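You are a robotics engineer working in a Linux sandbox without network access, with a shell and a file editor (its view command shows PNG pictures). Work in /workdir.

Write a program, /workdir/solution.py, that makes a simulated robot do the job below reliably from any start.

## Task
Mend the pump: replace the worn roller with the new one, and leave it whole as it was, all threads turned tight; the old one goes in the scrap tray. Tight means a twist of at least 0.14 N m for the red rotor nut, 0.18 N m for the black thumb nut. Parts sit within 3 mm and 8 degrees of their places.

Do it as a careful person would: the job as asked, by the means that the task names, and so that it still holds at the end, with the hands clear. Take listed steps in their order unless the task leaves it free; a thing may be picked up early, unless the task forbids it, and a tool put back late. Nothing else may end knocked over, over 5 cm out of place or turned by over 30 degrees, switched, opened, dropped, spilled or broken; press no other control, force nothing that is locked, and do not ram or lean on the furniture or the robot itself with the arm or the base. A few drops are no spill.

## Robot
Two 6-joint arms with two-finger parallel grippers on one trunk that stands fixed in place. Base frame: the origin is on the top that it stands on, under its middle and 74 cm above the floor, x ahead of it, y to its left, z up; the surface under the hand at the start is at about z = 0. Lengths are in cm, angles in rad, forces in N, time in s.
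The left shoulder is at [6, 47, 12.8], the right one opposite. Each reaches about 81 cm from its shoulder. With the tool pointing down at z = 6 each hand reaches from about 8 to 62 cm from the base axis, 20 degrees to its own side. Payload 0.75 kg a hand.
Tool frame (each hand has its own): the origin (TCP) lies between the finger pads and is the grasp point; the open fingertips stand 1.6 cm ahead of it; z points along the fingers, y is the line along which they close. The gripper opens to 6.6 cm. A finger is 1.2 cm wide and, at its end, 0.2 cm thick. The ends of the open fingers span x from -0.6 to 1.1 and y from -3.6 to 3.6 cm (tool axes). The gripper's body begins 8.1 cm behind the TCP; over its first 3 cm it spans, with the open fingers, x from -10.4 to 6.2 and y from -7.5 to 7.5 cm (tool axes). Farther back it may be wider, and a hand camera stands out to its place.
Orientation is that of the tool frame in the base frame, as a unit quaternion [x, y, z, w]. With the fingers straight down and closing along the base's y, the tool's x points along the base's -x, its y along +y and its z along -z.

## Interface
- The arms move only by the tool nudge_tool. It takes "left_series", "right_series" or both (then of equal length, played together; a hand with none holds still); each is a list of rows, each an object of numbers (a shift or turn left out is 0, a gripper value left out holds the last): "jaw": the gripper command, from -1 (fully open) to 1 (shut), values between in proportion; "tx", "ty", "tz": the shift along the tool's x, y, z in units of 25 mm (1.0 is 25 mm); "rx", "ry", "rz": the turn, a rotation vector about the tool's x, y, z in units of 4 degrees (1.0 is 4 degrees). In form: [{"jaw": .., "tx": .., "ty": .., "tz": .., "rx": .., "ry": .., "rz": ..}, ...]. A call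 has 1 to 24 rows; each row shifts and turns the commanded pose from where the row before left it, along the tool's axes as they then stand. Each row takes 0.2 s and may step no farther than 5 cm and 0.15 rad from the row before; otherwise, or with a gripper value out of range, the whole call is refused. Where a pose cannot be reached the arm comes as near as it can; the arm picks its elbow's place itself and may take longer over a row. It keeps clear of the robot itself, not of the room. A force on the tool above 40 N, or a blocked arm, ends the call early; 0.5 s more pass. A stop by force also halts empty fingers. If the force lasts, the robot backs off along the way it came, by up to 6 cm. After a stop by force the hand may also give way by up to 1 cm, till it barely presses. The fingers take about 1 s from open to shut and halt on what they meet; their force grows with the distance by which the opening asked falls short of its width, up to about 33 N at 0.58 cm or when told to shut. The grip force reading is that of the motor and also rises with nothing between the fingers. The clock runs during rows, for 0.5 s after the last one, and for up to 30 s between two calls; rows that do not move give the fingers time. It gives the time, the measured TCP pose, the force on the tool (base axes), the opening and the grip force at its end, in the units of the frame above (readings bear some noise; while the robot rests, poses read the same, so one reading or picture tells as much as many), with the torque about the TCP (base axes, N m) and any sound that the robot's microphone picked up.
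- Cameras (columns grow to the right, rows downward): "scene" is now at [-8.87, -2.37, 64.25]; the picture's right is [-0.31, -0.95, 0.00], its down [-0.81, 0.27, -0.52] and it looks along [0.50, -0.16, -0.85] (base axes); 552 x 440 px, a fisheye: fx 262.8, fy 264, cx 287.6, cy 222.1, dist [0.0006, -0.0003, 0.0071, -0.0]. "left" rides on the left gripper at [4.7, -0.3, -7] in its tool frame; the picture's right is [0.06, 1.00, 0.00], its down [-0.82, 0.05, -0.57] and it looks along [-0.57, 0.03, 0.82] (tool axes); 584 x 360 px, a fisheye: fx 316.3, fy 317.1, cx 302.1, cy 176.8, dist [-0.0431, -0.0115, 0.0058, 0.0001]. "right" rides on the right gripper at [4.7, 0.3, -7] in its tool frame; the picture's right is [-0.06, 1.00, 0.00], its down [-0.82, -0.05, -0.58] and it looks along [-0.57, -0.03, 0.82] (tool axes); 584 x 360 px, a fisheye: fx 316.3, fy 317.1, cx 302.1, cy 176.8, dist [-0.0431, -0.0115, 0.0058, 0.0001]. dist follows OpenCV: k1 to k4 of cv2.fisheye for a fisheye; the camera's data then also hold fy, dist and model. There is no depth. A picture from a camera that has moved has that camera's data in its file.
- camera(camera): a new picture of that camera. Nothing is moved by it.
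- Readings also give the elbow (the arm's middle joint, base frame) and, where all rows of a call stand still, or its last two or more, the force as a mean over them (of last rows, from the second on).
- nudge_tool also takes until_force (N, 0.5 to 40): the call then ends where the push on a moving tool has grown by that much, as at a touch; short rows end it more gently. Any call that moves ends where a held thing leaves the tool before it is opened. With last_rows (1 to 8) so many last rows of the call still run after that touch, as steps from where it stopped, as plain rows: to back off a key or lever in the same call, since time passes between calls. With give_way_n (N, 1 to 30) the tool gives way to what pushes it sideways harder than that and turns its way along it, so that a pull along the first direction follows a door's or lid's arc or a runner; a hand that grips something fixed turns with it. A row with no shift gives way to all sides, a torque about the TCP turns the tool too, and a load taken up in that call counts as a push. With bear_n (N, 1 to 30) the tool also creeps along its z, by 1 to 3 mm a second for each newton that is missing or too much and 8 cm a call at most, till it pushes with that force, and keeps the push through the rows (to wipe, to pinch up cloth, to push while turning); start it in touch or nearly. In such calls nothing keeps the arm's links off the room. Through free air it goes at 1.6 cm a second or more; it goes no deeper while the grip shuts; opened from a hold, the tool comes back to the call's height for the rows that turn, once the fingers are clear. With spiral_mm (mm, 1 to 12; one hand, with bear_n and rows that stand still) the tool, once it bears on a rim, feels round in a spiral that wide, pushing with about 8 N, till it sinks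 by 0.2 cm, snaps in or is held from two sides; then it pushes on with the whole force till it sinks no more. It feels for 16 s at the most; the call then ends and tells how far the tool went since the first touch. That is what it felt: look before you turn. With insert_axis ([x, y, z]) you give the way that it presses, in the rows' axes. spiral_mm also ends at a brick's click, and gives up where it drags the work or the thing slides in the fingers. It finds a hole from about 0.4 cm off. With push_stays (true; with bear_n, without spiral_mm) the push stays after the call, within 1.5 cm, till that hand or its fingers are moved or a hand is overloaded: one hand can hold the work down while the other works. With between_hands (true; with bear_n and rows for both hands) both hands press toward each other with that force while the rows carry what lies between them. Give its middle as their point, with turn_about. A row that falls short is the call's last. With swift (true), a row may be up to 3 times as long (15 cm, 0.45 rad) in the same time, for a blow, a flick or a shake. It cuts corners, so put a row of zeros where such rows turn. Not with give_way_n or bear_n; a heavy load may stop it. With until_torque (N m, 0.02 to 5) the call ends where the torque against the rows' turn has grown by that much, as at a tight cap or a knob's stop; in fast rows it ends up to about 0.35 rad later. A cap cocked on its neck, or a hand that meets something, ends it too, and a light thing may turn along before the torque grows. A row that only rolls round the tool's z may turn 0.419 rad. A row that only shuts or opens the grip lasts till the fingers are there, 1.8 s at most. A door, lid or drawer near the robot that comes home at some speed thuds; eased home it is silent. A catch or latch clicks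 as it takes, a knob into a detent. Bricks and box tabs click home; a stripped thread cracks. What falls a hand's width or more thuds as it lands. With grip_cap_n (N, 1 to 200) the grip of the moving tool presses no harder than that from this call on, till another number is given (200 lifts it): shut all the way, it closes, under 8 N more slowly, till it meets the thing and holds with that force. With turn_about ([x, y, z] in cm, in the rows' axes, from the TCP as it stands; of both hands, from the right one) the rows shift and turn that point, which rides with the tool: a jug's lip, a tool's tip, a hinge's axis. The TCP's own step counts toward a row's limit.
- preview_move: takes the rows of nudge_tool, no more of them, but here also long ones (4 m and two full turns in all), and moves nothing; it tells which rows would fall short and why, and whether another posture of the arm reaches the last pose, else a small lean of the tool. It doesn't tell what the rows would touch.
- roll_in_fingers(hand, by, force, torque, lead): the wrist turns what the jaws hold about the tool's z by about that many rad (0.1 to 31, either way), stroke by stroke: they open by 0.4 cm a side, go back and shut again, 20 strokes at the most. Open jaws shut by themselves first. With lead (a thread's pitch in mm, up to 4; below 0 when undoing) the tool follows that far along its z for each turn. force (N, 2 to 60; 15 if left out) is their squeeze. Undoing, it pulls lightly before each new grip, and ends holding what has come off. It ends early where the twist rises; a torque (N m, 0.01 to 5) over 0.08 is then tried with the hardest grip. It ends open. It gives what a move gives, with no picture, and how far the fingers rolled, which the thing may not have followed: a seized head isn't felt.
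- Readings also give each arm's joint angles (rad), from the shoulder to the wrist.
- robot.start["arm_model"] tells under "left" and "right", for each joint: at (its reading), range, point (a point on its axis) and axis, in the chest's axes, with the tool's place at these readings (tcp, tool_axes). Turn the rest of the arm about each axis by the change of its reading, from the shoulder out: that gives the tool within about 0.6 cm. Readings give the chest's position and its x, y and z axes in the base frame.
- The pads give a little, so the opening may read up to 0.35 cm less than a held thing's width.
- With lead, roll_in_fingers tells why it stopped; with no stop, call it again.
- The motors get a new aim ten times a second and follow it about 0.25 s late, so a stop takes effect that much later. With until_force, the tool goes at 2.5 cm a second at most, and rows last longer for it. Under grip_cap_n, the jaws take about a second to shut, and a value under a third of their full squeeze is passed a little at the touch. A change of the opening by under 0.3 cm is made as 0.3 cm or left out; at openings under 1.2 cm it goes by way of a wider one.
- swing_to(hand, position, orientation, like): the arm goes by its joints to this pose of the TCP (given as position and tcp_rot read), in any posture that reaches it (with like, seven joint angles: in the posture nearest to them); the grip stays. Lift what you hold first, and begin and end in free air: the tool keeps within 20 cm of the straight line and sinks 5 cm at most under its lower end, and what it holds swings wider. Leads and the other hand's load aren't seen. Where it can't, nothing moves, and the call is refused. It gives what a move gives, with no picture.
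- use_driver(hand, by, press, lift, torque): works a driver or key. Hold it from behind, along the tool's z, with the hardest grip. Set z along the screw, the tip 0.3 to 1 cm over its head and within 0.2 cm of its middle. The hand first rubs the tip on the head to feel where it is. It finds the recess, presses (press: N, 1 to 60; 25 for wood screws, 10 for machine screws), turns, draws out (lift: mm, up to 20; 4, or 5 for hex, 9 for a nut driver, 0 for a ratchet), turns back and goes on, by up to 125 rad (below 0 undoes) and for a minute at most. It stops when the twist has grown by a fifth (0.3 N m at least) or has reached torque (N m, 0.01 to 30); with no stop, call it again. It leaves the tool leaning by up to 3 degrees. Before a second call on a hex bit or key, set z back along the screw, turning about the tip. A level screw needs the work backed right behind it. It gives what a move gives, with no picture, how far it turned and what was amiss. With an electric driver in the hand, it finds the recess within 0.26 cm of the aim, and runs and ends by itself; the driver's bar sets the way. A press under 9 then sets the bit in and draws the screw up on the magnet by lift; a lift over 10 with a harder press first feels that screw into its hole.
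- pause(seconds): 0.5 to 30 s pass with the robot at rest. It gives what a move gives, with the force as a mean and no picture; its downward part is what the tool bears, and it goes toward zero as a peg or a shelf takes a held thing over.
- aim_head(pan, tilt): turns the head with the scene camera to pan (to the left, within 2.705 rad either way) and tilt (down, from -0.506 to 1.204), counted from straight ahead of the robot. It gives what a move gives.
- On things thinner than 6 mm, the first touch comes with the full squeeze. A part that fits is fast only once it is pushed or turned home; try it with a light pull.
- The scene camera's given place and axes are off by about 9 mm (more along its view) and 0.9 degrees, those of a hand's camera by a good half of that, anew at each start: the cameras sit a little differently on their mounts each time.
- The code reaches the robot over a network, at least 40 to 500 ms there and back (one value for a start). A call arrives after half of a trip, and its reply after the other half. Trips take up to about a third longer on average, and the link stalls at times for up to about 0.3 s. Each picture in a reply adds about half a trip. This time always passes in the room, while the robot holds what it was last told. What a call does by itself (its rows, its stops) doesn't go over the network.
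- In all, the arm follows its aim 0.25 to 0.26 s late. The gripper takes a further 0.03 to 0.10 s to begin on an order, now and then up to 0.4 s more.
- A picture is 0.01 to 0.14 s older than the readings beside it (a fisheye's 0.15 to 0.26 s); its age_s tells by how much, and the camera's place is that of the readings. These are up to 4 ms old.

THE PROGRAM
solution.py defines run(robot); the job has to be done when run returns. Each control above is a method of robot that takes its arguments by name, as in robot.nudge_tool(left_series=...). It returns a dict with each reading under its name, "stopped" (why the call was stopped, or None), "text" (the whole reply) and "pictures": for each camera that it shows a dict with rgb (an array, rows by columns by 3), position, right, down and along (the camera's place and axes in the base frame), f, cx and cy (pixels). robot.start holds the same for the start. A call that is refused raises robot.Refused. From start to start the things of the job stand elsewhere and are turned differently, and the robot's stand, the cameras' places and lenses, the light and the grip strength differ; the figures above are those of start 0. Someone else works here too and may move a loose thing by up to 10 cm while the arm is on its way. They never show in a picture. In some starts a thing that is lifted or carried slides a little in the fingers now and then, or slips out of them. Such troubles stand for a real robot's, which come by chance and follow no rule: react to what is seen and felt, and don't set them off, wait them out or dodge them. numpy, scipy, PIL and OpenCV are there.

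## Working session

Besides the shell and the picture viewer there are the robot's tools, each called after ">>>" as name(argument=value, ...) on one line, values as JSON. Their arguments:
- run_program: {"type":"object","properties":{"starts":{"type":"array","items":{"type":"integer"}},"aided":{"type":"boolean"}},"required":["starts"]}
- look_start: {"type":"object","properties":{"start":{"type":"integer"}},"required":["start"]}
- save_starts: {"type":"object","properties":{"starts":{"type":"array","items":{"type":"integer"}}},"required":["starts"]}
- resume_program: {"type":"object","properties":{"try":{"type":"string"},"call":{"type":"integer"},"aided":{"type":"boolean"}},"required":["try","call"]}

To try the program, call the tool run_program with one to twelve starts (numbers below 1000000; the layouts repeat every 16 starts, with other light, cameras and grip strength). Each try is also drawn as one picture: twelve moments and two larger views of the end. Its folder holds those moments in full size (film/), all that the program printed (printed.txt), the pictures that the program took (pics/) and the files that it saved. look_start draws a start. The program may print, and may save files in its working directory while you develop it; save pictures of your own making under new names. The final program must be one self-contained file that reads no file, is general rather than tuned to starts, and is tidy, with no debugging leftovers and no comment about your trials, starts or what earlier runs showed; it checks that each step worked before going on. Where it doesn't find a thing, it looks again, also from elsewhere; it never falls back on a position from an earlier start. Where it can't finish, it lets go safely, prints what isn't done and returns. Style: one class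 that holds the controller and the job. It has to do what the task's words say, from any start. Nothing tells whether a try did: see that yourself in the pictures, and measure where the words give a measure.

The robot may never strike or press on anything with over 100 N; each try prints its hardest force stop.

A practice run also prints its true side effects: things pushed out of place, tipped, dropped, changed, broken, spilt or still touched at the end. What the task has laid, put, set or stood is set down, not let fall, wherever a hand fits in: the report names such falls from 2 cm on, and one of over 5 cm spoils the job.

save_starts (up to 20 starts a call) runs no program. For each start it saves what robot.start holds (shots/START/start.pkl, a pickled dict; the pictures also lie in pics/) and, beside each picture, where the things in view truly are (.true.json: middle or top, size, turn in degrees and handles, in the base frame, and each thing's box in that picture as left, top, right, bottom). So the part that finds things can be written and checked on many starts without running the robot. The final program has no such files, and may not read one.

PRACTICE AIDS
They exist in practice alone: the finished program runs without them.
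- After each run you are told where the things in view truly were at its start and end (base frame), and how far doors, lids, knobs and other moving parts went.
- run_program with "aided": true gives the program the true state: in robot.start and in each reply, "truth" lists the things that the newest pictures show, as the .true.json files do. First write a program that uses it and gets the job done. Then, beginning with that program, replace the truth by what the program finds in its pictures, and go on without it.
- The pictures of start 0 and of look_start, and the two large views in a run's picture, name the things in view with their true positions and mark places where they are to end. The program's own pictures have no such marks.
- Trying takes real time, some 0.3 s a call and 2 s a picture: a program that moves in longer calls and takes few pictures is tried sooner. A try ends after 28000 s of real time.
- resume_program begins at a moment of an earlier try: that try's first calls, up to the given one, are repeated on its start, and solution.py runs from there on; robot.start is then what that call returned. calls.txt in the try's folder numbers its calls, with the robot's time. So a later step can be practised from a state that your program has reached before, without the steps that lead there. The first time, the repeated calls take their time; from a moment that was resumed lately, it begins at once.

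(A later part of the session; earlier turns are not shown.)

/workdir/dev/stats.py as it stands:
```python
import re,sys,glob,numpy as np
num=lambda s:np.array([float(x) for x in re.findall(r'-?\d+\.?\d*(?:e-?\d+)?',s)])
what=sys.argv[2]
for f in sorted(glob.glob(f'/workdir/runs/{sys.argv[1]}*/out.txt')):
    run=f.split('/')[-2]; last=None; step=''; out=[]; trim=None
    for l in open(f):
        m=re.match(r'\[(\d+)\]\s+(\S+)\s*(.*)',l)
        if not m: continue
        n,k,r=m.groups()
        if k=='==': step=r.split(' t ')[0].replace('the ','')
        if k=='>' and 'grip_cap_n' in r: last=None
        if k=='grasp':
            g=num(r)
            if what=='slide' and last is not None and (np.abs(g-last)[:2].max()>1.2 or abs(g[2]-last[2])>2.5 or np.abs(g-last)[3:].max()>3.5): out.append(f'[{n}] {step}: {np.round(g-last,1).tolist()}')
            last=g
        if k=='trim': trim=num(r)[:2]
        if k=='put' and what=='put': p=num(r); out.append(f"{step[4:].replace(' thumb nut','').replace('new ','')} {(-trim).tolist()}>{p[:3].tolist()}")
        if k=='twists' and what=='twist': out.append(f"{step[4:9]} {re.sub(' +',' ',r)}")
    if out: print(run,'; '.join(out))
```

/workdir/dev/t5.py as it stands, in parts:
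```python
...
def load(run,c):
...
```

```bash
cd /workdir && sed -n 346,680p src/e_job.py; cat dev/mk.sh dev/e1.py dev/e17.py dev/hooks.py
```

```text
    def yaws_at_pump(self, part):
        return np.array([0.0, np.pi]) if "roller" in part.name else part.yaws

    def reach_for(self, part, hand):
        """Puts the open fingers round a part that is on the pump."""
        options = [(abs(wrapped(yaw)) * 0.5, hand, grasp_at(part, part.seat, yaw)) for yaw in self.yaws_at_pump(part)]
        goal = self.choose(options)[1]
        if goal is None:
            raise RuntimeError(f"the {hand} arm can't reach the {part.name}")
        self.travel(hand, raised(goal, 4), self.room_for(part))
        view = self.picture(hand)
        self.sight_pump(view)
        place = self.sight_part(view, part, part.place, scatter(0.05, 0.05, 0.3, 0.01, 0.01, 0.01))
        part.place = part.place if place is None else place
        goal = grasp_at(part, raised(part.seat, part.place[2, 3] - part.seat[2, 3]), yaw_of(goal) - heading(part.seat))
        self.trim(hand, raised(goal, self.tool(hand)[2, 3] - goal[2, 3]), within=0.15, tries=3)
        self.move(hand, goal, pace=1.0)
        self.settle(hand, goal)

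    def stroke(self, hand, part, way, **options):
        """Winds the open fingers back, grips the nut and turns it by nearly a whole turn."""
        place = np.r_[part.seat[:2, 3], part.place[2, 3] + part.grip]
        if way * self.roll(hand) > 0.3 - ROLL_LIMIT:
            self.twirl(hand, -way * ROLL_LIMIT, part.width + 1.1, place)
            self.note("   wound", np.round(10 * (self.tool(hand)[:3, 3] - place), 1))  # DEV
            if np.linalg.norm((self.tool(hand)[:3, 3] - place) / [0.25, 0.25, 0.55]) > 1:
                self.settle(hand, pointing_down(place, yaw_of(self.tool(hand))))
                self.ease(hand)
        start = self.roll(hand)
        reply = self.twirl(hand, way * ROLL_LIMIT, 0, None if way > 0 else place, **options)
        if self.opening(hand) < part.width - 0.5:
            self.set_jaw(hand, self.room_for(part))
            raise RuntimeError(f"the fingers slipped off the {part.name}")
        height = part.place[2, 3] - part.seat[2, 3] - (self.roll(hand) - start) * PITCH / (2 * np.pi)
        part.place = raised(part.seat, np.clip(height, 0, THREAD))
        self.note("   stroke", round(height, 2), "off", np.round(10 * (self.tool(hand)[:3, 3] - place), 1))  # DEV
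        return reply

    def take_off(self, part):
        """Takes a part off the pump, unscrewing it if it is a nut."""
        hand = self.hand_for(part)
        self.reach_for(part, hand)
        if part.tight:
            turns = (part.seat[2, 3] + THREAD - part.place[2, 3]) / PITCH
            for _ in range(int(np.clip(np.ceil((turns + 0.3) * np.pi / ROLL_LIMIT), 2, 7))):
                self.stroke(hand, part, -1, grip_cap_n=24)
        self.grip(hand, part)
        self.take(hand, part)
        start, place = self.tool(hand), part.place
        try:
            self.move(hand, raised(start, 1.6), pace=0.5)
        finally:
            if self.reading["stopped"] and part.state == "held":
                self.let_go(hand, "fitted")
        if self.check_load(self.picture(hand))[2, 3] < place[2, 3] + 0.5:
            self.let_go(hand, "fitted")
            raise RuntimeError(f"the {part.name} hasn't come off")
        self.move(hand, raised(start, max(part.entry, 1.0) + 1.2), raised(start, TRAVEL_HEIGHT - start[2, 3]), pace=1.5)

    def seat_of(self, part):
        """Where a part comes to rest when it is put on: a nut on its thread's start."""
        if "roller" in part.name:
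            return self.rotor @ rolled(np.eye(4), (self.worn_pin - 2) * np.pi / 2) @ pose([-PIN_CIRCLE, 0, 6.2])
        return self.rotor @ part.seat if part.name == "disc" else raised(part.seat, THREAD if part.tight else 0.0)

    def pose_to_fit(self, part, hand):
        arm, seat = self.arms[hand], self.seat_of(part)
        if part.period:
            options = self.placings(hand, seat, True)
        else:
            wound_back = [self.bearing(hand, seat[:3, 3]) + ROLL_LIMIT - 0.2]
            yaws = wound_back if part.tight else heading(seat) + self.yaws_at_pump(part)
            options = [(index, hand, pose(seat[:3, 3], UP * yaw) @ inv(arm.grasp)) for index, yaw in enumerate(yaws)]
        goal = self.choose(options)[1]
        if goal is None or not self.holds_well(hand):
            arm.unsure = True
            raise RuntimeError(f"the {hand} hand can't fit the {part.name} as it holds it")
        return goal

    def check_rotor(self, hand, bare=None):
        """Measures how the rotor is turned, from where neither the fingers nor their load hide it."""
        for x in (3.0, 1.5, 4.5):
            view = self.look_from(hand, [x, 0, 16.5], 0.0)
            self.sight_pump(view)
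            if self.sight_rotor(view, bare):
                return view
        raise RuntimeError("the rotor isn't to be made out")

    def load_offset(self, part, hand):
        """Measures how far the held part is from its seat."""
        view = self.picture(hand)
        self.check_load(view)
        self.sight_pump(view)
        offset = (self.tool(hand) @ self.arms[hand].grasp - self.seat_of(part))[:3, 3]
        self.note("   offset", np.round(10 * offset, 1), self.reading[hand + "_ft_force"])  # DEV
        return offset

    def back_off(self, part, hand):
        """Lifts a held part that hasn't gone on, and gives the try up."""
        height = (self.seat_of(part) - self.tool(hand) @ self.arms[hand].grasp)[2, 3] + part.entry + 1.5
        self.move(hand, raised(self.tool(hand), height), pace=0.7)
        raise RuntimeError(f"the {part.name} didn't go on")

    def thread_on(self, part, hand):
        """Slips a held part over the tip of its pin, and gives the tool's pose with the part all the way down."""
        self.travel(hand, raised(self.pose_to_fit(part, hand), part.entry + 3.0))
        self.load_offset(part, hand)
        aside = np.zeros(3)
        for _ in range(4):
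            self.travel(hand, shifted(self.pose_to_fit(part, hand), aside + UP * (part.entry + 0.7)))
            height = self.load_offset(part, hand)[2]
            goal, hole = shifted(self.pose_to_fit(part, hand), aside), self.arms[hand].grasp[:3, 3]
            self.trim(hand, raised(goal, height), hole, within=0.1 if part.period else 0.05, tries=6)
            goal = shifted(self.tool(hand), apply(goal, hole) - apply(self.tool(hand), hole))
            self.move(hand, raised(goal, part.entry - 1.05), pace=0.25)
            miss = self.load_offset(part, hand)
            self.note("   put", np.round(10 * miss, 1))  # DEV
            if miss[2] < part.entry - 0.16:
                return shifted(goal, -aside)
            aside -= np.clip(0.5 * miss * [1, 1, 0], -0.1, 0.1)
        self.back_off(part, hand)

    def put_on(self, part, hand):
        """Puts a held part on the pump and keeps hold of it; a nut gets its first turn while it bears on its stud."""
        if part.name in ("disc", "new roller"):
            self.check_rotor(hand, self.worn_pin if part.name == "new roller" else None)
        goal = self.thread_on(part, hand)
        if part.tight:
            self.twirl(hand, ROLL_LIMIT, 0, self.seat_of(part)[:3, 3] + UP * (self.arms[hand].grasp[2, 3] - 0.4))
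            miss = self.load_offset(part, hand)
            if miss[2] < 0.25 and np.linalg.norm(miss[:2]) < 0.5:
                return
        else:
            for depth in (0.4, 1.0):
                self.move(hand, raised(goal, -depth), pace=0.4)
                self.note("   home", np.round(10 * gap(goal, self.tool(hand))[:3], 1), self.reading[hand + "_ft_force"])  # DEV
                if self.tool(hand)[2, 3] < goal[2, 3] + (0.25 if depth < 1 else 0.35):
                    return
        self.back_off(part, hand)

    def is_seated(self, part, hand):
        """Draws the open hand up and looks whether a part sits in its place."""
        self.move(hand, raised(self.tool(hand), 4.0), pace=1.5)
        view = self.picture(hand)
        self.sight_pump(view)
        seat = part.seat if part.tight else self.seat_of(part)
        place = self.sight_part(view, part, seat, scatter(0.15, 0.15, 0.3, 0.03, 0.03, 0.03))
        if place is not None:
            part.place = place
            self.note("   seated", np.round(10 * (place - seat)[:3, 3], 1))  # DEV
        return place is not None and apart(place, seat) < 0.4 and abs(place[2, 3] - seat[2, 3]) < 0.5

    def turn_rotor_back(self, disc, hand):
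        """Turns the rotor, by the disc in the hand, to where it stood at first."""
        for _ in range(3):
            self.load_offset(disc, hand)
            yaw = wrapped(heading(self.tool(hand) @ self.arms[hand].grasp), disc.period)
            self.note("   disc yaw", round(np.degrees(yaw), 1))  # DEV
            self.rotor = pose(turn=UP * yaw)
            if abs(yaw) < 0.025:
                return
            self.move(hand, inv(self.rotor) @ self.tool(hand), pace=0.3)

    def nut_height(self, part, hand):
        """How far the nut between the fingers stands over its seat."""
        place = self.sight_part(self.picture(hand), part, part.place, scatter(0.1, 0.1, 0.2, 0.02, 0.02, 0.01))
        part.place = part.place if place is None else place
        return part.place[2, 3] - part.seat[2, 3]

    def tighten(self, part, hand):
        """Turns a seated nut on in small steps, and tells whether it took well over the twist that it needs."""
        place = part.seat[:3, 3] + UP * part.grip
        self.twirl(hand, self.roll(hand) - np.clip(self.roll(hand) + 1.0, -1.0, 1.0), part.width + 1.1, place)
        self.settle(hand, pointing_down(place, yaw_of(self.tool(hand))))
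        self.ease(hand)
        self.grip(hand, part)
        twists, roll = [0.0], self.roll(hand)
        while len(twists) < 14 and np.mean(twists[-2:]) < 2 * part.tight and apart(self.tool(hand), part.seat) < 0.4:
            roll += 0.16 if twists[-1] < part.tight else 0.08
            self.twirl(hand, min(roll, ROLL_LIMIT), 0)
            twists.append(-self.read_pose(hand)[:3, 2] @ self.reading[hand + "_torque"])
        self.note("   twists", np.round(twists, 2), "off", round(apart(self.tool(hand), part.seat), 2))  # DEV
        self.ease(hand)
        self.set_jaw(hand, part.width + 1.1)
        return np.mean(sorted(twists)[-2:]) > 1.6 * part.tight

    def screw_down(self, part, hand):
        """Runs a nut that rests on its thread down, and tightens it."""
        for count in range(13):
            reply = self.stroke(hand, part, 1, grip_cap_n=200, until_torque=0.12)
            if reply["stopped"] or reply[hand + "_torque"][2] > 0.2 or count > 7:
                if self.nut_height(part, hand) < 0.25 and self.tighten(part, hand):
                    return
        raise RuntimeError(f"the {part.name} doesn't get tight")

    # ------------------------------------------------------------ the steps of the job

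    def look_on_pump(self, part):
        """Looks whether a part that has gone astray sits on its pin or lies over it, and notes it if so."""
        hand, seat = self.hand_for(part), self.seat_of(part)
        if part.state != "lost" or part.place is None or apart(part.place, seat) > 4:
            return
        view = self.look_from(hand, seat[:3, 3] + UP * (part.grip + 5), self.yaws_at_pump(part)[0] if part.period else 0.0)
        self.sight_pump(view)
        fits = [match(view, part.solids, seat, scatter(0.15, 0.15, 0.4, 0.03, 0.03, 0.03), 8)]
        if part.period:
            starts = [raised(seat, height) @ pose(turn=turn) for height in (0.6, 1.2, 1.8)
                      for turn in 0.15 * np.vstack([0 * UP, np.eye(3)[:2], -np.eye(3)[:2]])]
            fits.append(match(view, part.solids, seat, scatter(1, 1, 1, 0.2, 0.2, 0.1), 14, starts))
        place = self.best_fit(view, part, fits)
        if place is not None:
            home = apart(place, seat) < 0.4 and -0.9 < place[2, 3] - seat[2, 3] < 0.4 and tilt(place) < 0.14
            part.state, part.place = "fitted" if home else "loose", place

    def remove(self, part):
        """Takes a part off the pump and puts it on the bench."""
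        self.look_on_pump(part)
        if part.state == "fitted":
            self.take_off(part)
        if part.state != "held":
            self.pick_up(part, self.hand_for(part))
        self.set_aside(part, self.hand_for(part))

    def find_worn_roller(self):
        hand = self.hand_for(self.parts["disc"])
        view = self.look_from(hand, [-1.0 + self.setbacks, 0, 15.5], 0.0)
        self.sight_pump(view)
        if not self.sight_rotor(view, search=True):
            raise RuntimeError("the rollers aren't to be made out")
        rings = np.array([[[*(pin + 0.62 * PINS[k] / PIN_CIRCLE), 8.4] for k in range(4)] for pin in PINS])
        rgb = np.median(sample(view.rgb, pixels_of(view, apply(self.rotor, rings))), axis=1)
        brown = (rgb[:, 0] - rgb[:, 2]) / (rgb.sum(1) + 30)
        self.note("   brown", brown)  # DEV
        if brown.max() < np.median(brown) + 0.08:
            raise RuntimeError("none of the rollers looks worn")
        self.worn_pin = int(np.argmax(brown))
        worn = self.parts["worn roller"]
        worn.seat = worn.place = self.parts["new roller"].seat = self.seat_of(worn)

    def is_over_tray(self, hand):
        """Whether the hand's camera sees the tray's colours all round the place where its middle should be."""
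        masks = self.bench_masks(self.past_load(self.picture(hand)), TRAY_FLOOR)
        near = masks["seen"] & (np.linalg.norm(GRID - self.tray[:2, 3], axis=-1) < 2.8)
        inside = (masks["yellow"] | masks["amber"] | masks["brown"])[near]
        self.note("   over tray", near.sum(), inside.sum())  # DEV
        return inside.sum() > max(0.9 * near.sum(), 80)

    def is_in_tray(self, part, hand):
        self.find(part, hand)
        return np.all(np.abs(apply(inv(self.tray) @ part.place, UP * part.middle)) < [*TRAY_HALF, 2.5])

    def scrap(self, part):
        """Sees to it that the worn roller is off its pin and lies in the tray."""
        self.look_on_pump(part)
        if part.state == "fitted":
            self.take_off(part)
        if not any(map(self.sight_tray, self.survey(at_once=not self.setbacks))):
            raise RuntimeError("the scrap tray isn't to be seen")
        hand = self.nearer_hand(self.tray[:3, 3])
        if part.state != "held" and self.is_in_tray(part, hand):
            return
        self.fetch(part, hand)
        goal = self.choose(self.placings(hand, raised(self.tray, TRAY_FLOOR)), part.width + 1.0)[1]
        if goal is None:
            raise RuntimeError("the scrap tray is out of reach")
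        self.travel(hand, raised(goal, 7))
        if not self.is_over_tray(hand):
            raise RuntimeError("the scrap tray is no longer where it was")
        self.lower(hand, goal)
        if not self.is_in_tray(part, hand):
            raise RuntimeError(f"the {part.name} isn't in the tray")

    def refit(self, part):
        """Puts a part on the pump, and screws it tight if it is a nut."""
        hand = self.hand_for(part)
        self.look_on_pump(part)
        if part.state != "fitted":
            self.fetch(part, hand)
            self.put_on(part, hand)
            if part.name == "disc":
                self.turn_rotor_back(part, hand)
            self.let_go(hand, "fitted", keep_shut=bool(part.tight))
        elif part.tight:
            self.reach_for(part, hand)
        if part.tight:
            self.screw_down(part, hand)
        if not self.is_seated(part, hand):
            part.state = part.state if part.tight else "lost"
            raise RuntimeError(f"the {part.name} doesn't sit in its place")

    def clear(self, hand):
        """Puts down what a hand still holds, and draws it back."""
        if self.arms[hand].holds:
            self.set_aside(self.parts[self.arms[hand].holds], hand)
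        self.rest(hand)

    def steps(self):
        *covers, worn, new = self.parts.values()
        steps = [("find the pump", self.find_pump)]
        steps += [(f"calibrate the {hand} arm", self.calibrate, hand) for hand in HANDS[::-1]]
        steps += [(f"take off the {part.name}", self.remove, part) for part in covers]
        steps += [("find the worn roller", self.find_worn_roller), ("scrap the worn roller", self.scrap, worn)]
        steps += [(f"fit the {part.name}", self.refit, part) for part in [new, *covers[::-1]]]
        return steps + [("check the scrap tray", self.scrap, worn)]

    def attempt(self, title, step, *arguments):
        """Tries a step until it works, each time with the fingers free of the pump, and tells whether it did."""
        for self.setbacks in range(TRIES):
            try:
                self.tag = title; self.note("==", title, self.setbacks, "t", self.reading["time"])  # DEV
                for hand, arm in self.arms.items():
                    if not arm.holds and self.reading[hand + "_grasp_force"] > 12:
                        self.set_jaw(hand, self.opening(hand) + 1.1)
                step(*arguments)
                return True
            except (RuntimeError, ValueError, self.robot.Refused) as trouble:
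                print(f"{title}: {trouble}")
                self.note("!!", trouble, "" if isinstance(trouble, RuntimeError) else traceback.format_exc())  # DEV
        return False

    def mend(self):
        steps = self.steps()
        while steps and self.attempt(*steps[0]):
            steps.pop(0)
            self.step_done(len(steps))  # DEV
        for hand in HANDS:
            self.attempt(f"clear the {hand} hand", self.clear, hand)
        print("Not done: " + "; ".join(step[0] for step in steps) if steps else "The pump is mended.")
cd /workdir; cat src/[a-z]_*.py dev/hooks.py dev/$1.py > solution.py
if [ -n "$2" ]; then echo "STATE='$(cat $2)'" >> solution.py; fi
python3 -c "import ast;ast.parse(open('/workdir/solution.py').read())"
def run(robot): dev_run(robot,lambda m:m.mend())
LEFT=2
def job(m):
    m.setbacks=0
    part=m.parts['left thumb nut']; hand=m.hand_for(part); self=m
    m.fetch(part,hand)
    self.travel(hand, raised(self.pose_to_fit(part, hand), part.entry + 3.0)); self.load_offset(part, hand)
    for k in range(8):
        a=k*2.4; aside=np.array([np.cos(a),np.sin(a),0])*(0.2+0.01*k)+[0.18,0,0]
        self.travel(hand, shifted(self.pose_to_fit(part, hand), aside + UP * (part.entry + 0.7)))
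        height = self.load_offset(part, hand)[2]
        goal, hole = shifted(self.pose_to_fit(part, hand), aside), self.arms[hand].grasp[:3, 3]
        self.trim(hand, raised(goal, height), hole, within=0.05, tries=3)
        goal = shifted(self.tool(hand), apply(goal, hole) - apply(self.tool(hand), hole))
        self.move(hand, raised(goal, part.entry - 1.05), pace=0.25)
        miss = self.load_offset(part, hand); res=[np.round(10*miss,1)]
        if miss[2]>0.2:
            r=self.call('nudge_tool',**{hand+'_series':[{}]*3},bear_n=6,spiral_mm=4); self.arms[hand].command=None
            m.note('RES',r['text'].split('\n')[0][:300],[l[:300] for l in r['text'].split('\n') if not l.startswith(_SKIP)][1:],r[hand+'_ft_force'])
            miss = self.load_offset(part, hand); res.append(np.round(10*miss,1))
        m.note('RES',np.round(10*aside,1),*res,np.round(10*self.arms[hand].grasp[:3,3],1))
        self.move(hand, raised(self.tool(hand), 1.2), pace=0.7)
def run(robot): dev_run(robot,job)

# ---- DEV hooks
import pickle, traceback, time
np.set_printoptions(precision=2, suppress=True, linewidth=200)
_SKIP=('time','left_','right_','chest','head pan','left joints allow','right joints allow')
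def _note(self,*a,view=None,fit=None):
    if view is not None and fit is not None and hasattr(fit,'debug') and hasattr(view,'index'):
        self.log[view.index].setdefault('fits',[]).append(fit.debug)
        self.log[view.index]['camera_after']=None
    if view is not None and hasattr(view,'index'): a=a+(f'#{view.index}',)
    print(f'[{self.ncall}]',*a,file=self.out,flush=True)
def _seal(e):
    if 'view' in e:
        v=e.pop('view'); e['camera']=getattr(v,'camera',None); e['tool']=getattr(v,'tool',None); e['hand']=getattr(v,'hand','scene'); e['hidden']=np.packbits(v.hidden>0); e['rgb']=e['pic']['rgb']
def _keep(self,view):
    for e in self.log[-3:-1]: _seal(e)
    view.index=len(self.log)
    self.log.append(dict(pic=self._pic,view=view,tag=self.tag,states={n:(p.state,p.place) for n,p in self.parts.items()},errors=self.errors.copy(),reading={k:v for k,v in self.reading.items() if k not in('pictures','truth','text','arm_model')},truth=self._truth,holds={h:(a.holds,a.grasp) for h,a in self.arms.items()}))
class Spy:
    def __init__(s,robot): s._r=robot; s.m=None; s.start=robot.start; s.Refused=robot.Refused
    def __getattr__(s,k):
        f=getattr(s._r,k)
        def g(**kw):
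            r=f(**kw); m=s.m; m.ncall+=1
            if k=='camera': m._pic=r['pictures'][kw['camera']]; m._truth=r.get('truth'); return r
            ex=' | '.join(l for l in r['text'].split('\n') if not l.startswith(_SKIP))
            h=kw.get('hand') or ('left' if 'left_series' in kw else 'right')
            opts={a:b for a,b in kw.items() if not a.endswith('_series') and a!='hand'}
            if k!='swing_to' and h+'_position' in r and (opts or ex.split('stops so far')[0] or r['stopped'] or m.loud):
                m.reading=r
                m.note('  >',k,h,opts,'t',r['time'],'at',m.tool(h)[:3,3],'F',r[h+'_ft_force'],'Tz',r[h+'_torque'][2],'w',r[h+'_gripper_width'],r[h+'_grasp_force'],'roll',r[h+'_joint angles'][6],'lead',np.round(1000*(m.aim(h)-m.angles(h))).astype(int) if m.arms[h].command is not None else None,(r['stopped'] or ex.split('stops so far')[0])[:230])
            return r
        return g
PumpMender.note=_note; PumpMender.keep=_keep
def dev_run(robot,job):
    spy=Spy(robot); m=PumpMender(spy); spy.m=m; m.out=open('out.txt','w'); m.log=[]; m.ncall=getattr(m,'ncall',0); m.tag=''; m.loud=False; m.aided='truth' in robot.start
    try: job(m)
    except Exception: traceback.print_exc(file=m.out); print(traceback.format_exc()[-600:])
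    finally:
        checkpoint(m,'end')
        for e in m.log: _seal(e)
        pickle.dump(m.log,open('log.pkl','wb')); m.note('errors',m.errors[:3],np.degrees(m.errors[3:11]),m.errors[11:14],np.degrees(m.errors[17:25]),m.errors[25:28],'leads',[np.round(1000*a.leads).astype(int).tolist() for a in m.arms.values()]); m.out.close()
def truth(m,*names):
    T=m.robot.camera(camera='scene').get('truth') or []
    for t in T:
        if 'centre' in t and any(n in t['name'] for n in names): m.note('   TRUE',t['name'],np.array(t['centre'])-np.r_[np.round((m.errors[:2]-[29.7,3])/5)*5+[29.7,3],0],'yaw',t['yaw'],'tilt',t['tilt'],t['size'],t['foot_top_z'])
import base64, zlib
def checkpoint(m,name):
    st={k:v for k,v in vars(m).items() if k not in('robot','reading','out','log','_pic','_truth')}
    open(f'state_{name}.txt','w').write(base64.b64encode(zlib.compress(pickle.dumps(st))).decode()); m.note('CHECKPOINT',name,'after call',m.ncall)
_init=PumpMender.__init__
def _init2(self,robot):
    if 'STATE' in globals():
        self.robot=robot; self.reading=robot.start; vars(self).update(pickle.loads(zlib.decompress(base64.b64decode(STATE))))
        for n,p in make_parts().items():
            o=self.parts[n]; p.state,p.place,p.seat=o.state,o.place,o.seat; self.parts[n]=p
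        self.left=globals().get('LEFT',getattr(self,'left',99))
    else: _init(self,robot)
PumpMender.__init__=_init2

def _done(self,left):
    self.left=left; checkpoint(self,f'{left:02d}')
PumpMender.step_done=_done
_steps=PumpMender.steps
PumpMender.steps=lambda self:_steps(self)[-getattr(self,'left',99):] if getattr(self,'left',99) else []
```

```bash
cd /workdir && python3 dev/stats.py 023 put | head -70; python3 dev/stats.py 021 put | head -90
```

```text
023_start48 roller 0 [-0.5, 0.2]>[-1.0, 0.4, 13.3]; disc 0 [-0.1, 0.1]>[-0.6, 0.4, 6.1]; rotor nut 0 [0.6, 0.2]>[-1.2, 0.6, 0.6]; guard 0 [-1.0, 0.4]>[-0.8, -6.6, 4.6]; right 0 [0.5, -0.0]>[0.1, 0.2, 0.2]; left 0 [-0.5, 0.2]>[-0.5, 0.0, 0.5]
023_start49 roller 0 [0.1, -0.2]>[-0.6, -0.0, 17.0]; disc 0 [-0.1, -0.0]>[-0.7, 0.4, 7.3]; rotor nut 0 [-0.2, -0.1]>[-0.3, 0.4, -0.2]; guard 0 [-0.6, -0.4]>[-0.1, -0.5, 6.7]; right 0 [0.1, -0.2]>[1.3, 0.2, 0.5]; left 0 [-0.7, -0.1]>[1.2, 0.9, 0.8]
023_start51 roller 0 [-0.1, 0.3]>[-0.2, 0.0, 17.9]; disc 0 [-0.2, 0.2]>[-0.2, -0.3, 8.7]; rotor nut 0 [-0.2, -0.5]>[-1.0, 0.5, 0.4]; guard 0 [0.6, -0.1]>[0.3, -0.5, 10.2]; right 0 [0.3, -0.4]>[0.7, 0.5, 1.1]; left 0 [0.6, -0.2]>[-0.3, -0.1, 0.5]
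023_start52 roller 0 [-0.0, -0.5]>[-0.2, -1.7, 17.4]; disc 0 [-1.0, 0.3]>[-1.1, 0.0, 6.3]; rotor nut 0 [-0.1, -1.3]>[-0.7, 0.5, -0.1]; guard 0 [0.5, 0.2]>[0.2, 1.1, 10.2]; right 0 [0.1, 0.7]>[1.2, 0.8, 2.2]; left 0 [-0.1, 0.3]>[-0.1, 0.2, -0.0]
023_start54 roller 0 [0.4, 0.6]>[-0.8, -0.2, 18.4]; disc 0 [-0.2, 0.3]>[-0.7, 0.3, 9.4]; rotor nut 0 [-0.3, -0.7]>[0.3, 0.1, -0.0]; guard 0 [0.0, -1.0]>[-0.0, -0.6, 7.4]; right 0 [-0.1, -0.1]>[1.5, -0.6, -0.3]; left 0 [0.1, -0.2]>[1.0, 0.5, 2.7]; left 0 [-0.2, 0.3]>[-0.7, 1.5, 4.3]; left 0 [0.0, -0.0]>[1.0, 0.1, 3.1]; left 0 [0.1, 0.2]>[-0.9, 0.9, 4.4]; left 1 [0.3, 0.3]>[1.2, 0.2, 3.2]; left 1 [0.0, 0.2]>[-1.1, 0.6, 4.8]; left 1 [0.5, 0.0]>[2.2, 0.1, 1.4]
023_start56 roller 0 [-0.5, 0.3]>[-0.4, 1.1, 27.0]; disc 0 [0.6, 0.4]>[-0.2, 0.5, 7.5]; rotor nut 0 [-0.1, 0.1]>[0.1, 0.1, 1.2]; guard 0 [-0.6, 0.2]>[-0.4, -0.6, 5.0]; right 0 [-0.1, -0.4]>[-0.1, -0.5, 0.6]; left 0 [-0.2, 0.5]>[0.3, -0.4, 0.2]
023_start57 roller 0 [0.5, 0.1]>[-0.9, 0.9, 18.0]; disc 0 [0.0, 0.4]>[-0.1, 0.7, 17.9]; disc 0 [-0.5, 0.7]>[-0.2, -0.3, 7.2]; rotor nut 0 [0.1, -0.1]>[0.6, 1.3, 0.2]; guard 0 [-0.5, -0.1]>[-0.1, 0.5, 8.4]; right 0 [-0.1, 0.3]>[0.9, 0.4, 0.3]; left 0 [0.1, 0.4]>[-0.3, -0.2, 0.7]
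023_start58 roller 1 [-0.2, 0.2]>[-0.4, -0.4, 15.9]; disc 0 [0.3, 0.5]>[-0.7, -0.7, 6.3]; rotor nut 0 [-0.1, -0.2]>[-0.3, 0.4, 0.5]; guard 0 [0.5, 0.9]>[-0.7, 0.1, 10.2]; right 0 [0.5, -0.3]>[-0.5, 0.2, 0.9]; left 0 [0.5, -0.2]>[-0.4, 0.1, 0.3]
021_start32 roller 0 [0.8, -0.5]>[-1.1, 0.3, 20.0]; disc 0 [-0.3, 0.6]>[-0.5, 0.1, 8.9]; rotor nut 0 [-0.5, -0.2]>[-0.5, 0.1, 0.6]; guard 0 [1.1, 0.5]>[-0.0, -3.8, 5.2]; right 0 [-0.0, 0.1]>[0.0, -0.7, 0.8]; left 0 [-0.1, 0.3]>[-0.2, -0.2, 0.5]
021_start33 roller 0 [0.2, -0.1]>[-1.9, 0.7, 17.9]; disc 0 [0.6, -0.8]>[-0.7, -0.1, 6.5]; rotor nut 0 [0.1, 0.1]>[0.1, 0.2, -0.7]; guard 0 [-0.0, 0.5]>[0.4, 0.2, 6.6]; right 0 [0.6, 0.2]>[1.1, -0.0, -0.8]; left 0 [-0.0, -0.2]>[1.1, 1.0, -0.1]
021_start34 roller 0 [0.0, 0.4]>[-0.2, 0.0, 16.1]; disc 0 [1.0, 0.3]>[-1.3, 1.0, 5.5]; rotor nut 1 [0.5, 0.3]>[-0.2, 0.8, 0.1]; guard 0 [0.6, -0.0]>[0.2, -0.2, 10.1]; right 0 [-0.2, 0.3]>[0.3, -1.2, 0.3]; left 0 [0.3, 0.4]>[-0.0, 0.0, 0.4]
021_start36 roller 0 [0.6, 0.4]>[-0.5, -1.1, 27.7]; roller 0 [-0.6, -0.0]>[-0.4, -0.1, 16.8]; disc 0 [-0.4, 0.2]>[-0.8, 0.1, 16.6]; disc 0 [-0.4, 0.3]>[-2.5, 1.6, 6.9]; rotor nut 0 [-0.4, -0.3]>[-0.2, -0.4, 2.3]; guard 0 [-0.8, -0.5]>[0.1, 0.0, 12.6]; right 0 [-0.2, -0.1]>[-0.4, 0.0, 0.6]; left 0 [-0.3, -0.4]>[-0.2, -0.4, -0.1]
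021_start37 roller 0 [0.1, 0.7]>[-0.4, 0.3, 15.7]; disc 0 [-0.4, -0.1]>[-0.1, 0.9, 8.9]; rotor nut 0 [0.0, 0.1]>[-0.0, 0.8, 0.9]; guard 0 [0.1, 0.7]>[-0.3, -1.9, 8.7]; right 0 [0.3, 0.1]>[1.2, 0.8, 0.3]; left 0 [-0.2, 0.3]>[-0.1, 0.1, 0.1]
021_start38 roller 0 [-0.4, 0.3]>[-0.2, 0.1, 19.4]; disc 0 [-0.2, -0.4]>[-1.5, -0.0, 7.0]; rotor nut 0 [-0.3, 0.2]>[-1.2, 0.4, 0.7]; guard 0 [0.5, 0.5]>[0.1, -0.0, 4.1]; right 0 [-0.4, -0.3]>[0.0, 0.0, 0.5]; left 0 [0.3, 0.1]>[0.1, -0.1, 1.3]
021_start39 roller 0 [0.2, 0.3]>[0.1, -1.1, 26.2]; disc 0 [0.4, -0.0]>[-0.2, 0.1, 7.7]; rotor nut 0 [-0.4, -0.5]>[-0.0, 1.2, -0.4]; guard 0 [0.5, -0.8]>[0.0, -0.1, 14.8]; right 0 [0.1, 0.6]>[0.8, 0.2, 0.1]; left 0 [-0.6, 0.4]>[0.3, 0.6, -0.1]
021_start40 roller 0 [0.3, -0.3]>[-0.2, 0.3, 17.3]; disc 0 [0.7, 0.4]>[-0.6, -0.2, 7.8]; rotor nut 0 [-0.4, -0.4]>[0.3, 0.1, 0.4]; guard 0 [0.5, 0.1]>[0.1, -0.2, 6.1]; right 0 [-0.1, -0.6]>[0.6, -0.4, 0.3]; left 0 [0.0, 0.1]>[-0.2, -0.2, 0.4]
021_start41 roller 0 [0.2, -0.5]>[-0.4, 0.5, 19.6]; disc 0 [-0.2, 1.0]>[-0.6, 0.0, 18.2]; disc 0 [0.3, -0.5]>[-0.9, 0.2, 8.9]; rotor nut 0 [-0.3, -0.2]>[0.1, 0.3, 2.2]; guard 0 [0.1, -0.3]>[-0.4, -0.1, 9.2]; right 0 [0.1, -0.5]>[-0.4, 0.1, 1.1]; left 0 [-0.5, -0.1]>[-0.1, -0.1, 0.4]
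021_start43 roller 0 [-0.1, 0.3]>[-0.3, 0.9, 18.3]; disc 0 [0.7, 0.5]>[-0.6, 0.2, 8.8]; rotor nut 0 [0.1, 0.6]>[-0.6, 0.8, 0.2]; guard 0 [-0.6, 0.4]>[-0.3, -0.0, 6.9]; right 0 [0.3, -0.2]>[0.8, 0.3, 1.3]; left 0 [0.1, 0.3]>[-1.0, 0.4, 0.3]
021_start45 roller 0 [0.2, -0.3]>[-0.5, -0.4, 17.1]; disc 0 [-0.5, 0.8]>[0.6, 0.1, 10.4]; rotor nut 0 [0.0, 0.1]>[-0.7, 0.7, -0.0]; guard 0 [-0.3, 0.1]>[0.4, -0.1, 9.6]; right 0 [0.3, -0.4]>[0.1, 0.4, 0.6]; left 0 [0.2, 0.2]>[-0.7, 0.5, 0.6]
021_start47 roller 1 [-0.2, -0.7]>[0.0, -1.2, 18.0]; disc 0 [-1.1, 0.0]>[-0.3, 0.6, 6.6]; rotor nut 0 [0.4, -0.4]>[-0.4, -0.3, 0.8]; guard 0 [0.1, -0.2]>[0.2, 0.6, 12.5]; right 0 [-0.3, 0.3]>[-0.9, -1.2, 3.6]; right 0 [0.4, -0.2]>[0.8, -0.8, 0.6]; left 0 [0.4, -0.2]>[-0.1, -0.2, 0.7]
```

View /workdir/start0/pics/000_scene.png

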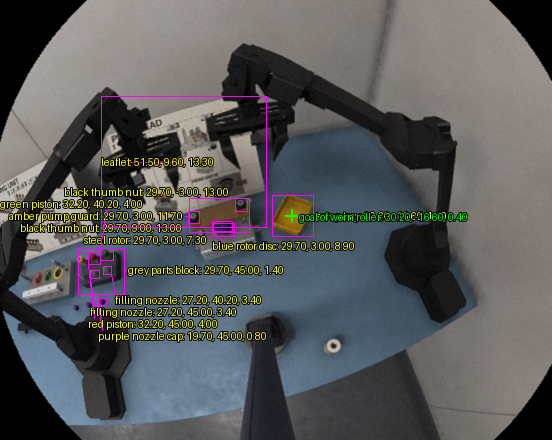

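```bash
cd /workdir && ls runs | tail -5; ls runs/024_start0; grep -E '==|!!|Error|guess|DROP' runs/024_start0/out.txt | cut -c1-170 | head -70; cat dev/e16.py
```

```text
024_start8
024_start9
025_start54
026_start54
027_start54
calls.txt
film
film.png
log.pkl
out.txt
pics
printed.txt
solution.py
state_14.txt
state_15.txt
state_16.txt
state_drop1.txt
state_end.txt
[0] == find the pump 0 t 0.0
[6] == calibrate the right arm 0 t 8.6
[16] == calibrate the left arm 0 t 26.0
[27] == take off the left thumb nut 0 t 46.2
[52] !! DROP left thumb nut [-5.6 11.8 16.4]
[54] !! the left thumb nut slipped out of the fingers 
[54] == take off the left thumb nut 1 t 127.5
[58]  guess left thumb nut [-1.22 29.36  0.  ] left
[70] !! the left arm was stopped: stopped in row 2 (left hand): the force on the tool passed its limit at 45 N (the readings are from after the stop); the commanded pose 
[70] == take off the left thumb nut 2 t 159.3
[70]  guess left thumb nut [-0.97 29.64 -0.38] left
[85] !! the left arm was stopped: stopped in row 2 (left hand): the force on the tool passed its limit at 56 N (the readings are from after the stop); the commanded pose 
[85] == take off the left thumb nut 3 t 192.2
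[85]  guess left thumb nut [-0.9  29.65 -0.21] left
[95] !! the left arm was stopped: stopped in row 4 (left hand): the force on the tool passed its limit at 50 N (the readings are from after the stop); the commanded pose 
[95] == take off the left thumb nut 4 t 215.8
[95]  guess left thumb nut [-1.02 29.89 -0.07] left
[105] !! the left arm was stopped: stopped in row 4 (left hand): the force on the tool passed its limit at 48 N (the readings are from after the stop); the commanded pose
[105] == clear the left hand 0 t 237.4
[108] == clear the right hand 0 t 247.5

# drops things on purpose, to practise picking them up again
RATE=0.016
def _truth_of(m,tag):
    T=m.robot.camera(camera='scene').get('truth') or []
    c=np.r_[np.round((m.errors[:2]-[29.7,3])/5)*5+[29.7,3],0]
    m.note('   TRUE',tag,'; '.join(f"{t['name'][-10:]} {np.round(np.array(t['centre'])-c,1).tolist()} y{t['yaw']:.0f} t{t['tilt']:.0f}" for t in T if 'centre' in t and any(n in t['name'] for n in('nut','roller','disc','guard'))))
_send=PumpMender.send
def _send2(self,hand,poses,jaw=None,**o):
    arm=self.arms[hand]
    if not hasattr(self,'rng'): self.rng=np.random.default_rng(int(abs(self.robot.start['pictures']['scene']['rgb'].astype(int).sum()))); self.dropped=[]
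    if arm.holds and jaw is None and len(poses)>3 and (self.tag,) not in self.dropped:
        part=self.parts[arm.holds]; low=(self.tool(hand)@arm.grasp)
        hits=np.flatnonzero(self.rng.random(len(poses))<RATE)
        zs=[(self.modelled(hand,p,self.errors)@arm.grasp) for p in poses]
        hits=[k for k in hits if zs[k][2,3]>(part.seat[2,3]+part.entry+0.8 if apart(zs[k],part.seat)<3 else 1.5)]
        if hits:
            k=hits[0]; rows=self.rows(arm.command,poses[:k+4][:24])
            try:
                for r in rows[k:]: r['jaw']=jaw_for(part.width+0.5)
                self.call('nudge_tool',**{hand+'_series':rows})
            except self.robot.Refused: return _send(self,hand,poses,jaw,**o)
            self.dropped.append((self.tag,)); arm.command=None; self.set_jaw(hand,0)
            self.note('!! DROP',part.name,np.round(zs[k][:3,3],1))
            try: self.lose(hand)
            finally: self.call('pause',seconds=2); checkpoint(self,f'drop{len(self.dropped)}'); _truth_of(self,'after')
    return _send(self,hand,poses,jaw,**o)
PumpMender.send=_send2
def run(robot): dev_run(robot,lambda m:m.mend())
```

```bash
cd /workdir && sed -n '/^\[58\]/,/^\[71\]/p' runs/024_start0/out.txt | cut -c1-260; python3 - <<'E'
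import json
for t in json.load(open('start0/pics/000_scene.true.json')) if __import__('os').path.exists('start0/pics/000_scene.true.json') else json.load(open('shots/0/pics/000_scene.true.json')):
    print({k:v for k,v in t.items() if k in('name','centre','size','top','foot_top_z')} if isinstance(t,dict) else t)
E
```

```text
[58]  guess left thumb nut [-1.22 29.36  0.  ] left
[60]    fallen [0.63 0.9  0.9 ] upright [0.72 0.72 0.25 0.  ]
[60]    part left thumb nut [-0.86 29.62  1.72] tilt 180.0 94 0.9 [0.72 0.9  0.9 ] #15
[63]    part left thumb nut [-1.2  29.97  1.85] tilt 179.9 54 0.95 #16
[65]    part left thumb nut [-1.05 29.71  1.68] tilt 179.9 74 0.8 #17
[67]    part left thumb nut [-0.97 29.64  1.42] tilt 179.9 61 0.66 #18
[67]    trim left [ -5.1   3.4 -10. ] [-0.1  2.4  1.4] [-5.3 13.1 16.9 -5.1  0.7 28.8]
[68]    trim left [-4.2  4.1 -6.8] [-0.2  2.6  1.8] [-10.7  27.6  23.   -2.9  -8.1  50.9]
[69]    trim left [-3.3  3.8 -6. ] [-0.3  2.5  2.4] [-14.6  39.4  29.5   1.8 -18.4  93.2]
[70]   > nudge_tool left {} t 159.3 at [-1.11 29.71  2.03] F [0.3, -1.6, 2.4] Tz 0.02 w 3.99 0.0 roll -2.831 lead None stopped in row 2 (left hand): the force on the tool passed its limit at 45 N (the readings are from after the stop); the commanded pose is no
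[70] !! the left arm was stopped: stopped in row 2 (left hand): the force on the tool passed its limit at 45 N (the readings are from after the stop); the commanded pose is now the measured one 
[70] == take off the left thumb nut 2 t 159.3
[70]  guess left thumb nut [-0.97 29.64 -0.38] left
[74]    fallen [0.66 0.89 0.9 ] upright [0.69 0.68 0.2 ]
[74]    part left thumb nut [-0.82 29.59  1.57] tilt 180.0 94 0.9 [0.69 0.9  0.89] #19
[77]    part left thumb nut [-1.12 29.89  1.79] tilt 179.9 64 0.93 #20
[79]    part left thumb nut [-0.9  29.65  1.59] tilt 179.9 71 0.78 #21
[81]    part left thumb nut [-0.95 29.65  1.45] tilt 180.0 56 0.61 #22
[81]    trim left [-4.9  1.9 -6.6] [-0.4  2.1  1.4] [ 6.6 18.9 10.  19.9 -1.4 13.7]
[82]    trim left [-2.3  2.9 -4.6] [-0.2  1.9  2. ] [  9.7  31.4  16.   43.5 -11.4  33.5]
[83]    trim left [ 0.6  2.7 -2.3] [-1.8  2.1  4. ] [  5.7  35.7  16.   10.3 -18.1  44.5]
[84]    trim left [ 0.5  2.6 -2.3] [-1.8  2.   3.7] [  5.6  37.8  16.   21.4 -31.4  40.5]
[85]   > nudge_tool left {} t 192.2 at [-1.44 29.87  1.81] F [2.2, -2.6, 2.1] Tz -0.13 w 3.99 0.1 roll -2.8 lead None stopped in row 2 (left hand): the force on the tool passed its limit at 56 N (the readings are from after the stop); the commanded pose is now
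[85] !! the left arm was stopped: stopped in row 2 (left hand): the force on the tool passed its limit at 56 N (the readings are from after the stop); the commanded pose is now the measured one 
[85] == take off the left thumb nut 3 t 192.2
[85]  guess left thumb nut [-0.9  29.65 -0.21] left
[89]    fallen [0.62 0.94 0.94] upright [0.63 0.62]
[89]    part left thumb nut [-0.89 29.65  1.78] tilt 179.9 98 0.94 [0.63 0.94 0.94] #23
[92]    part left thumb nut [-1.   29.88  1.78] tilt 179.9 62 0.9 #24
[94]    part left thumb nut [-1.02 29.9   1.74] tilt 179.8 63 0.88 #25
[95]   > nudge_tool left {} t 215.8 at [-0.1  30.09  4.96] F [0.7, 0.5, -1.7] Tz 0.04 w 3.99 0.1 roll -2.499 lead None stopped in row 4 (left hand): the force on the tool passed its limit at 50 N (the readings are from after the stop); the commanded pose is no
[95] !! the left arm was stopped: stopped in row 4 (left hand): the force on the tool passed its limit at 50 N (the readings are from after the stop); the commanded pose is now the measured one 
[95] == take off the left thumb nut 4 t 215.8
[95]  guess left thumb nut [-1.02 29.89 -0.07] left
[99]    fallen [0.59 0.93 0.94] upright [0.74 0.72]
[99]    part left thumb nut [-0.87 29.67  1.74] tilt 180.0 98 0.94 [0.74 0.94 0.93] #26
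[102]    part left thumb nut [-1.06 30.01  1.85] tilt 179.9 66 0.93 #27
[104]    part left thumb nut [-1.02 29.97  1.79] tilt 179.8 62 0.82 #28
[105]   > nudge_tool left {} t 237.4 at [-0.35 30.3   5.23] F [-5.0, 1.4, 4.8] Tz 0.46 w 3.93 0.1 roll -2.468 lead None stopped in row 4 (left hand): the force on the tool passed its limit at 48 N (the readings are from after the stop); the commanded pose is n
[105] !! the left arm was stopped: stopped in row 4 (left hand): the force on the tool passed its limit at 48 N (the readings are from after the stop); the commanded pose is now the measured one 
[105] == clear the left hand 0 t 237.4
[108] == clear the right hand 0 t 247.5
[108] CHECKPOINT end after call 108
[108] errors [29.82  2.97  0.  ] [-0.92 -0.48  0.69  2.18 -0.71  1.23  0.02  0.01] [-0.21 -0.04  0.3 ] [-0.71 -0.47  0.58  1.33 -0.09 -0.14  0.06 -0.01] [-0.08 -0.33  0.28] leads [[[-2, -36, -13, -2, -3, -4], [4, 7, 4, 8, 2, 6]], [[-3, -38, -13, -4, -5, -7], [
time_s
things
```

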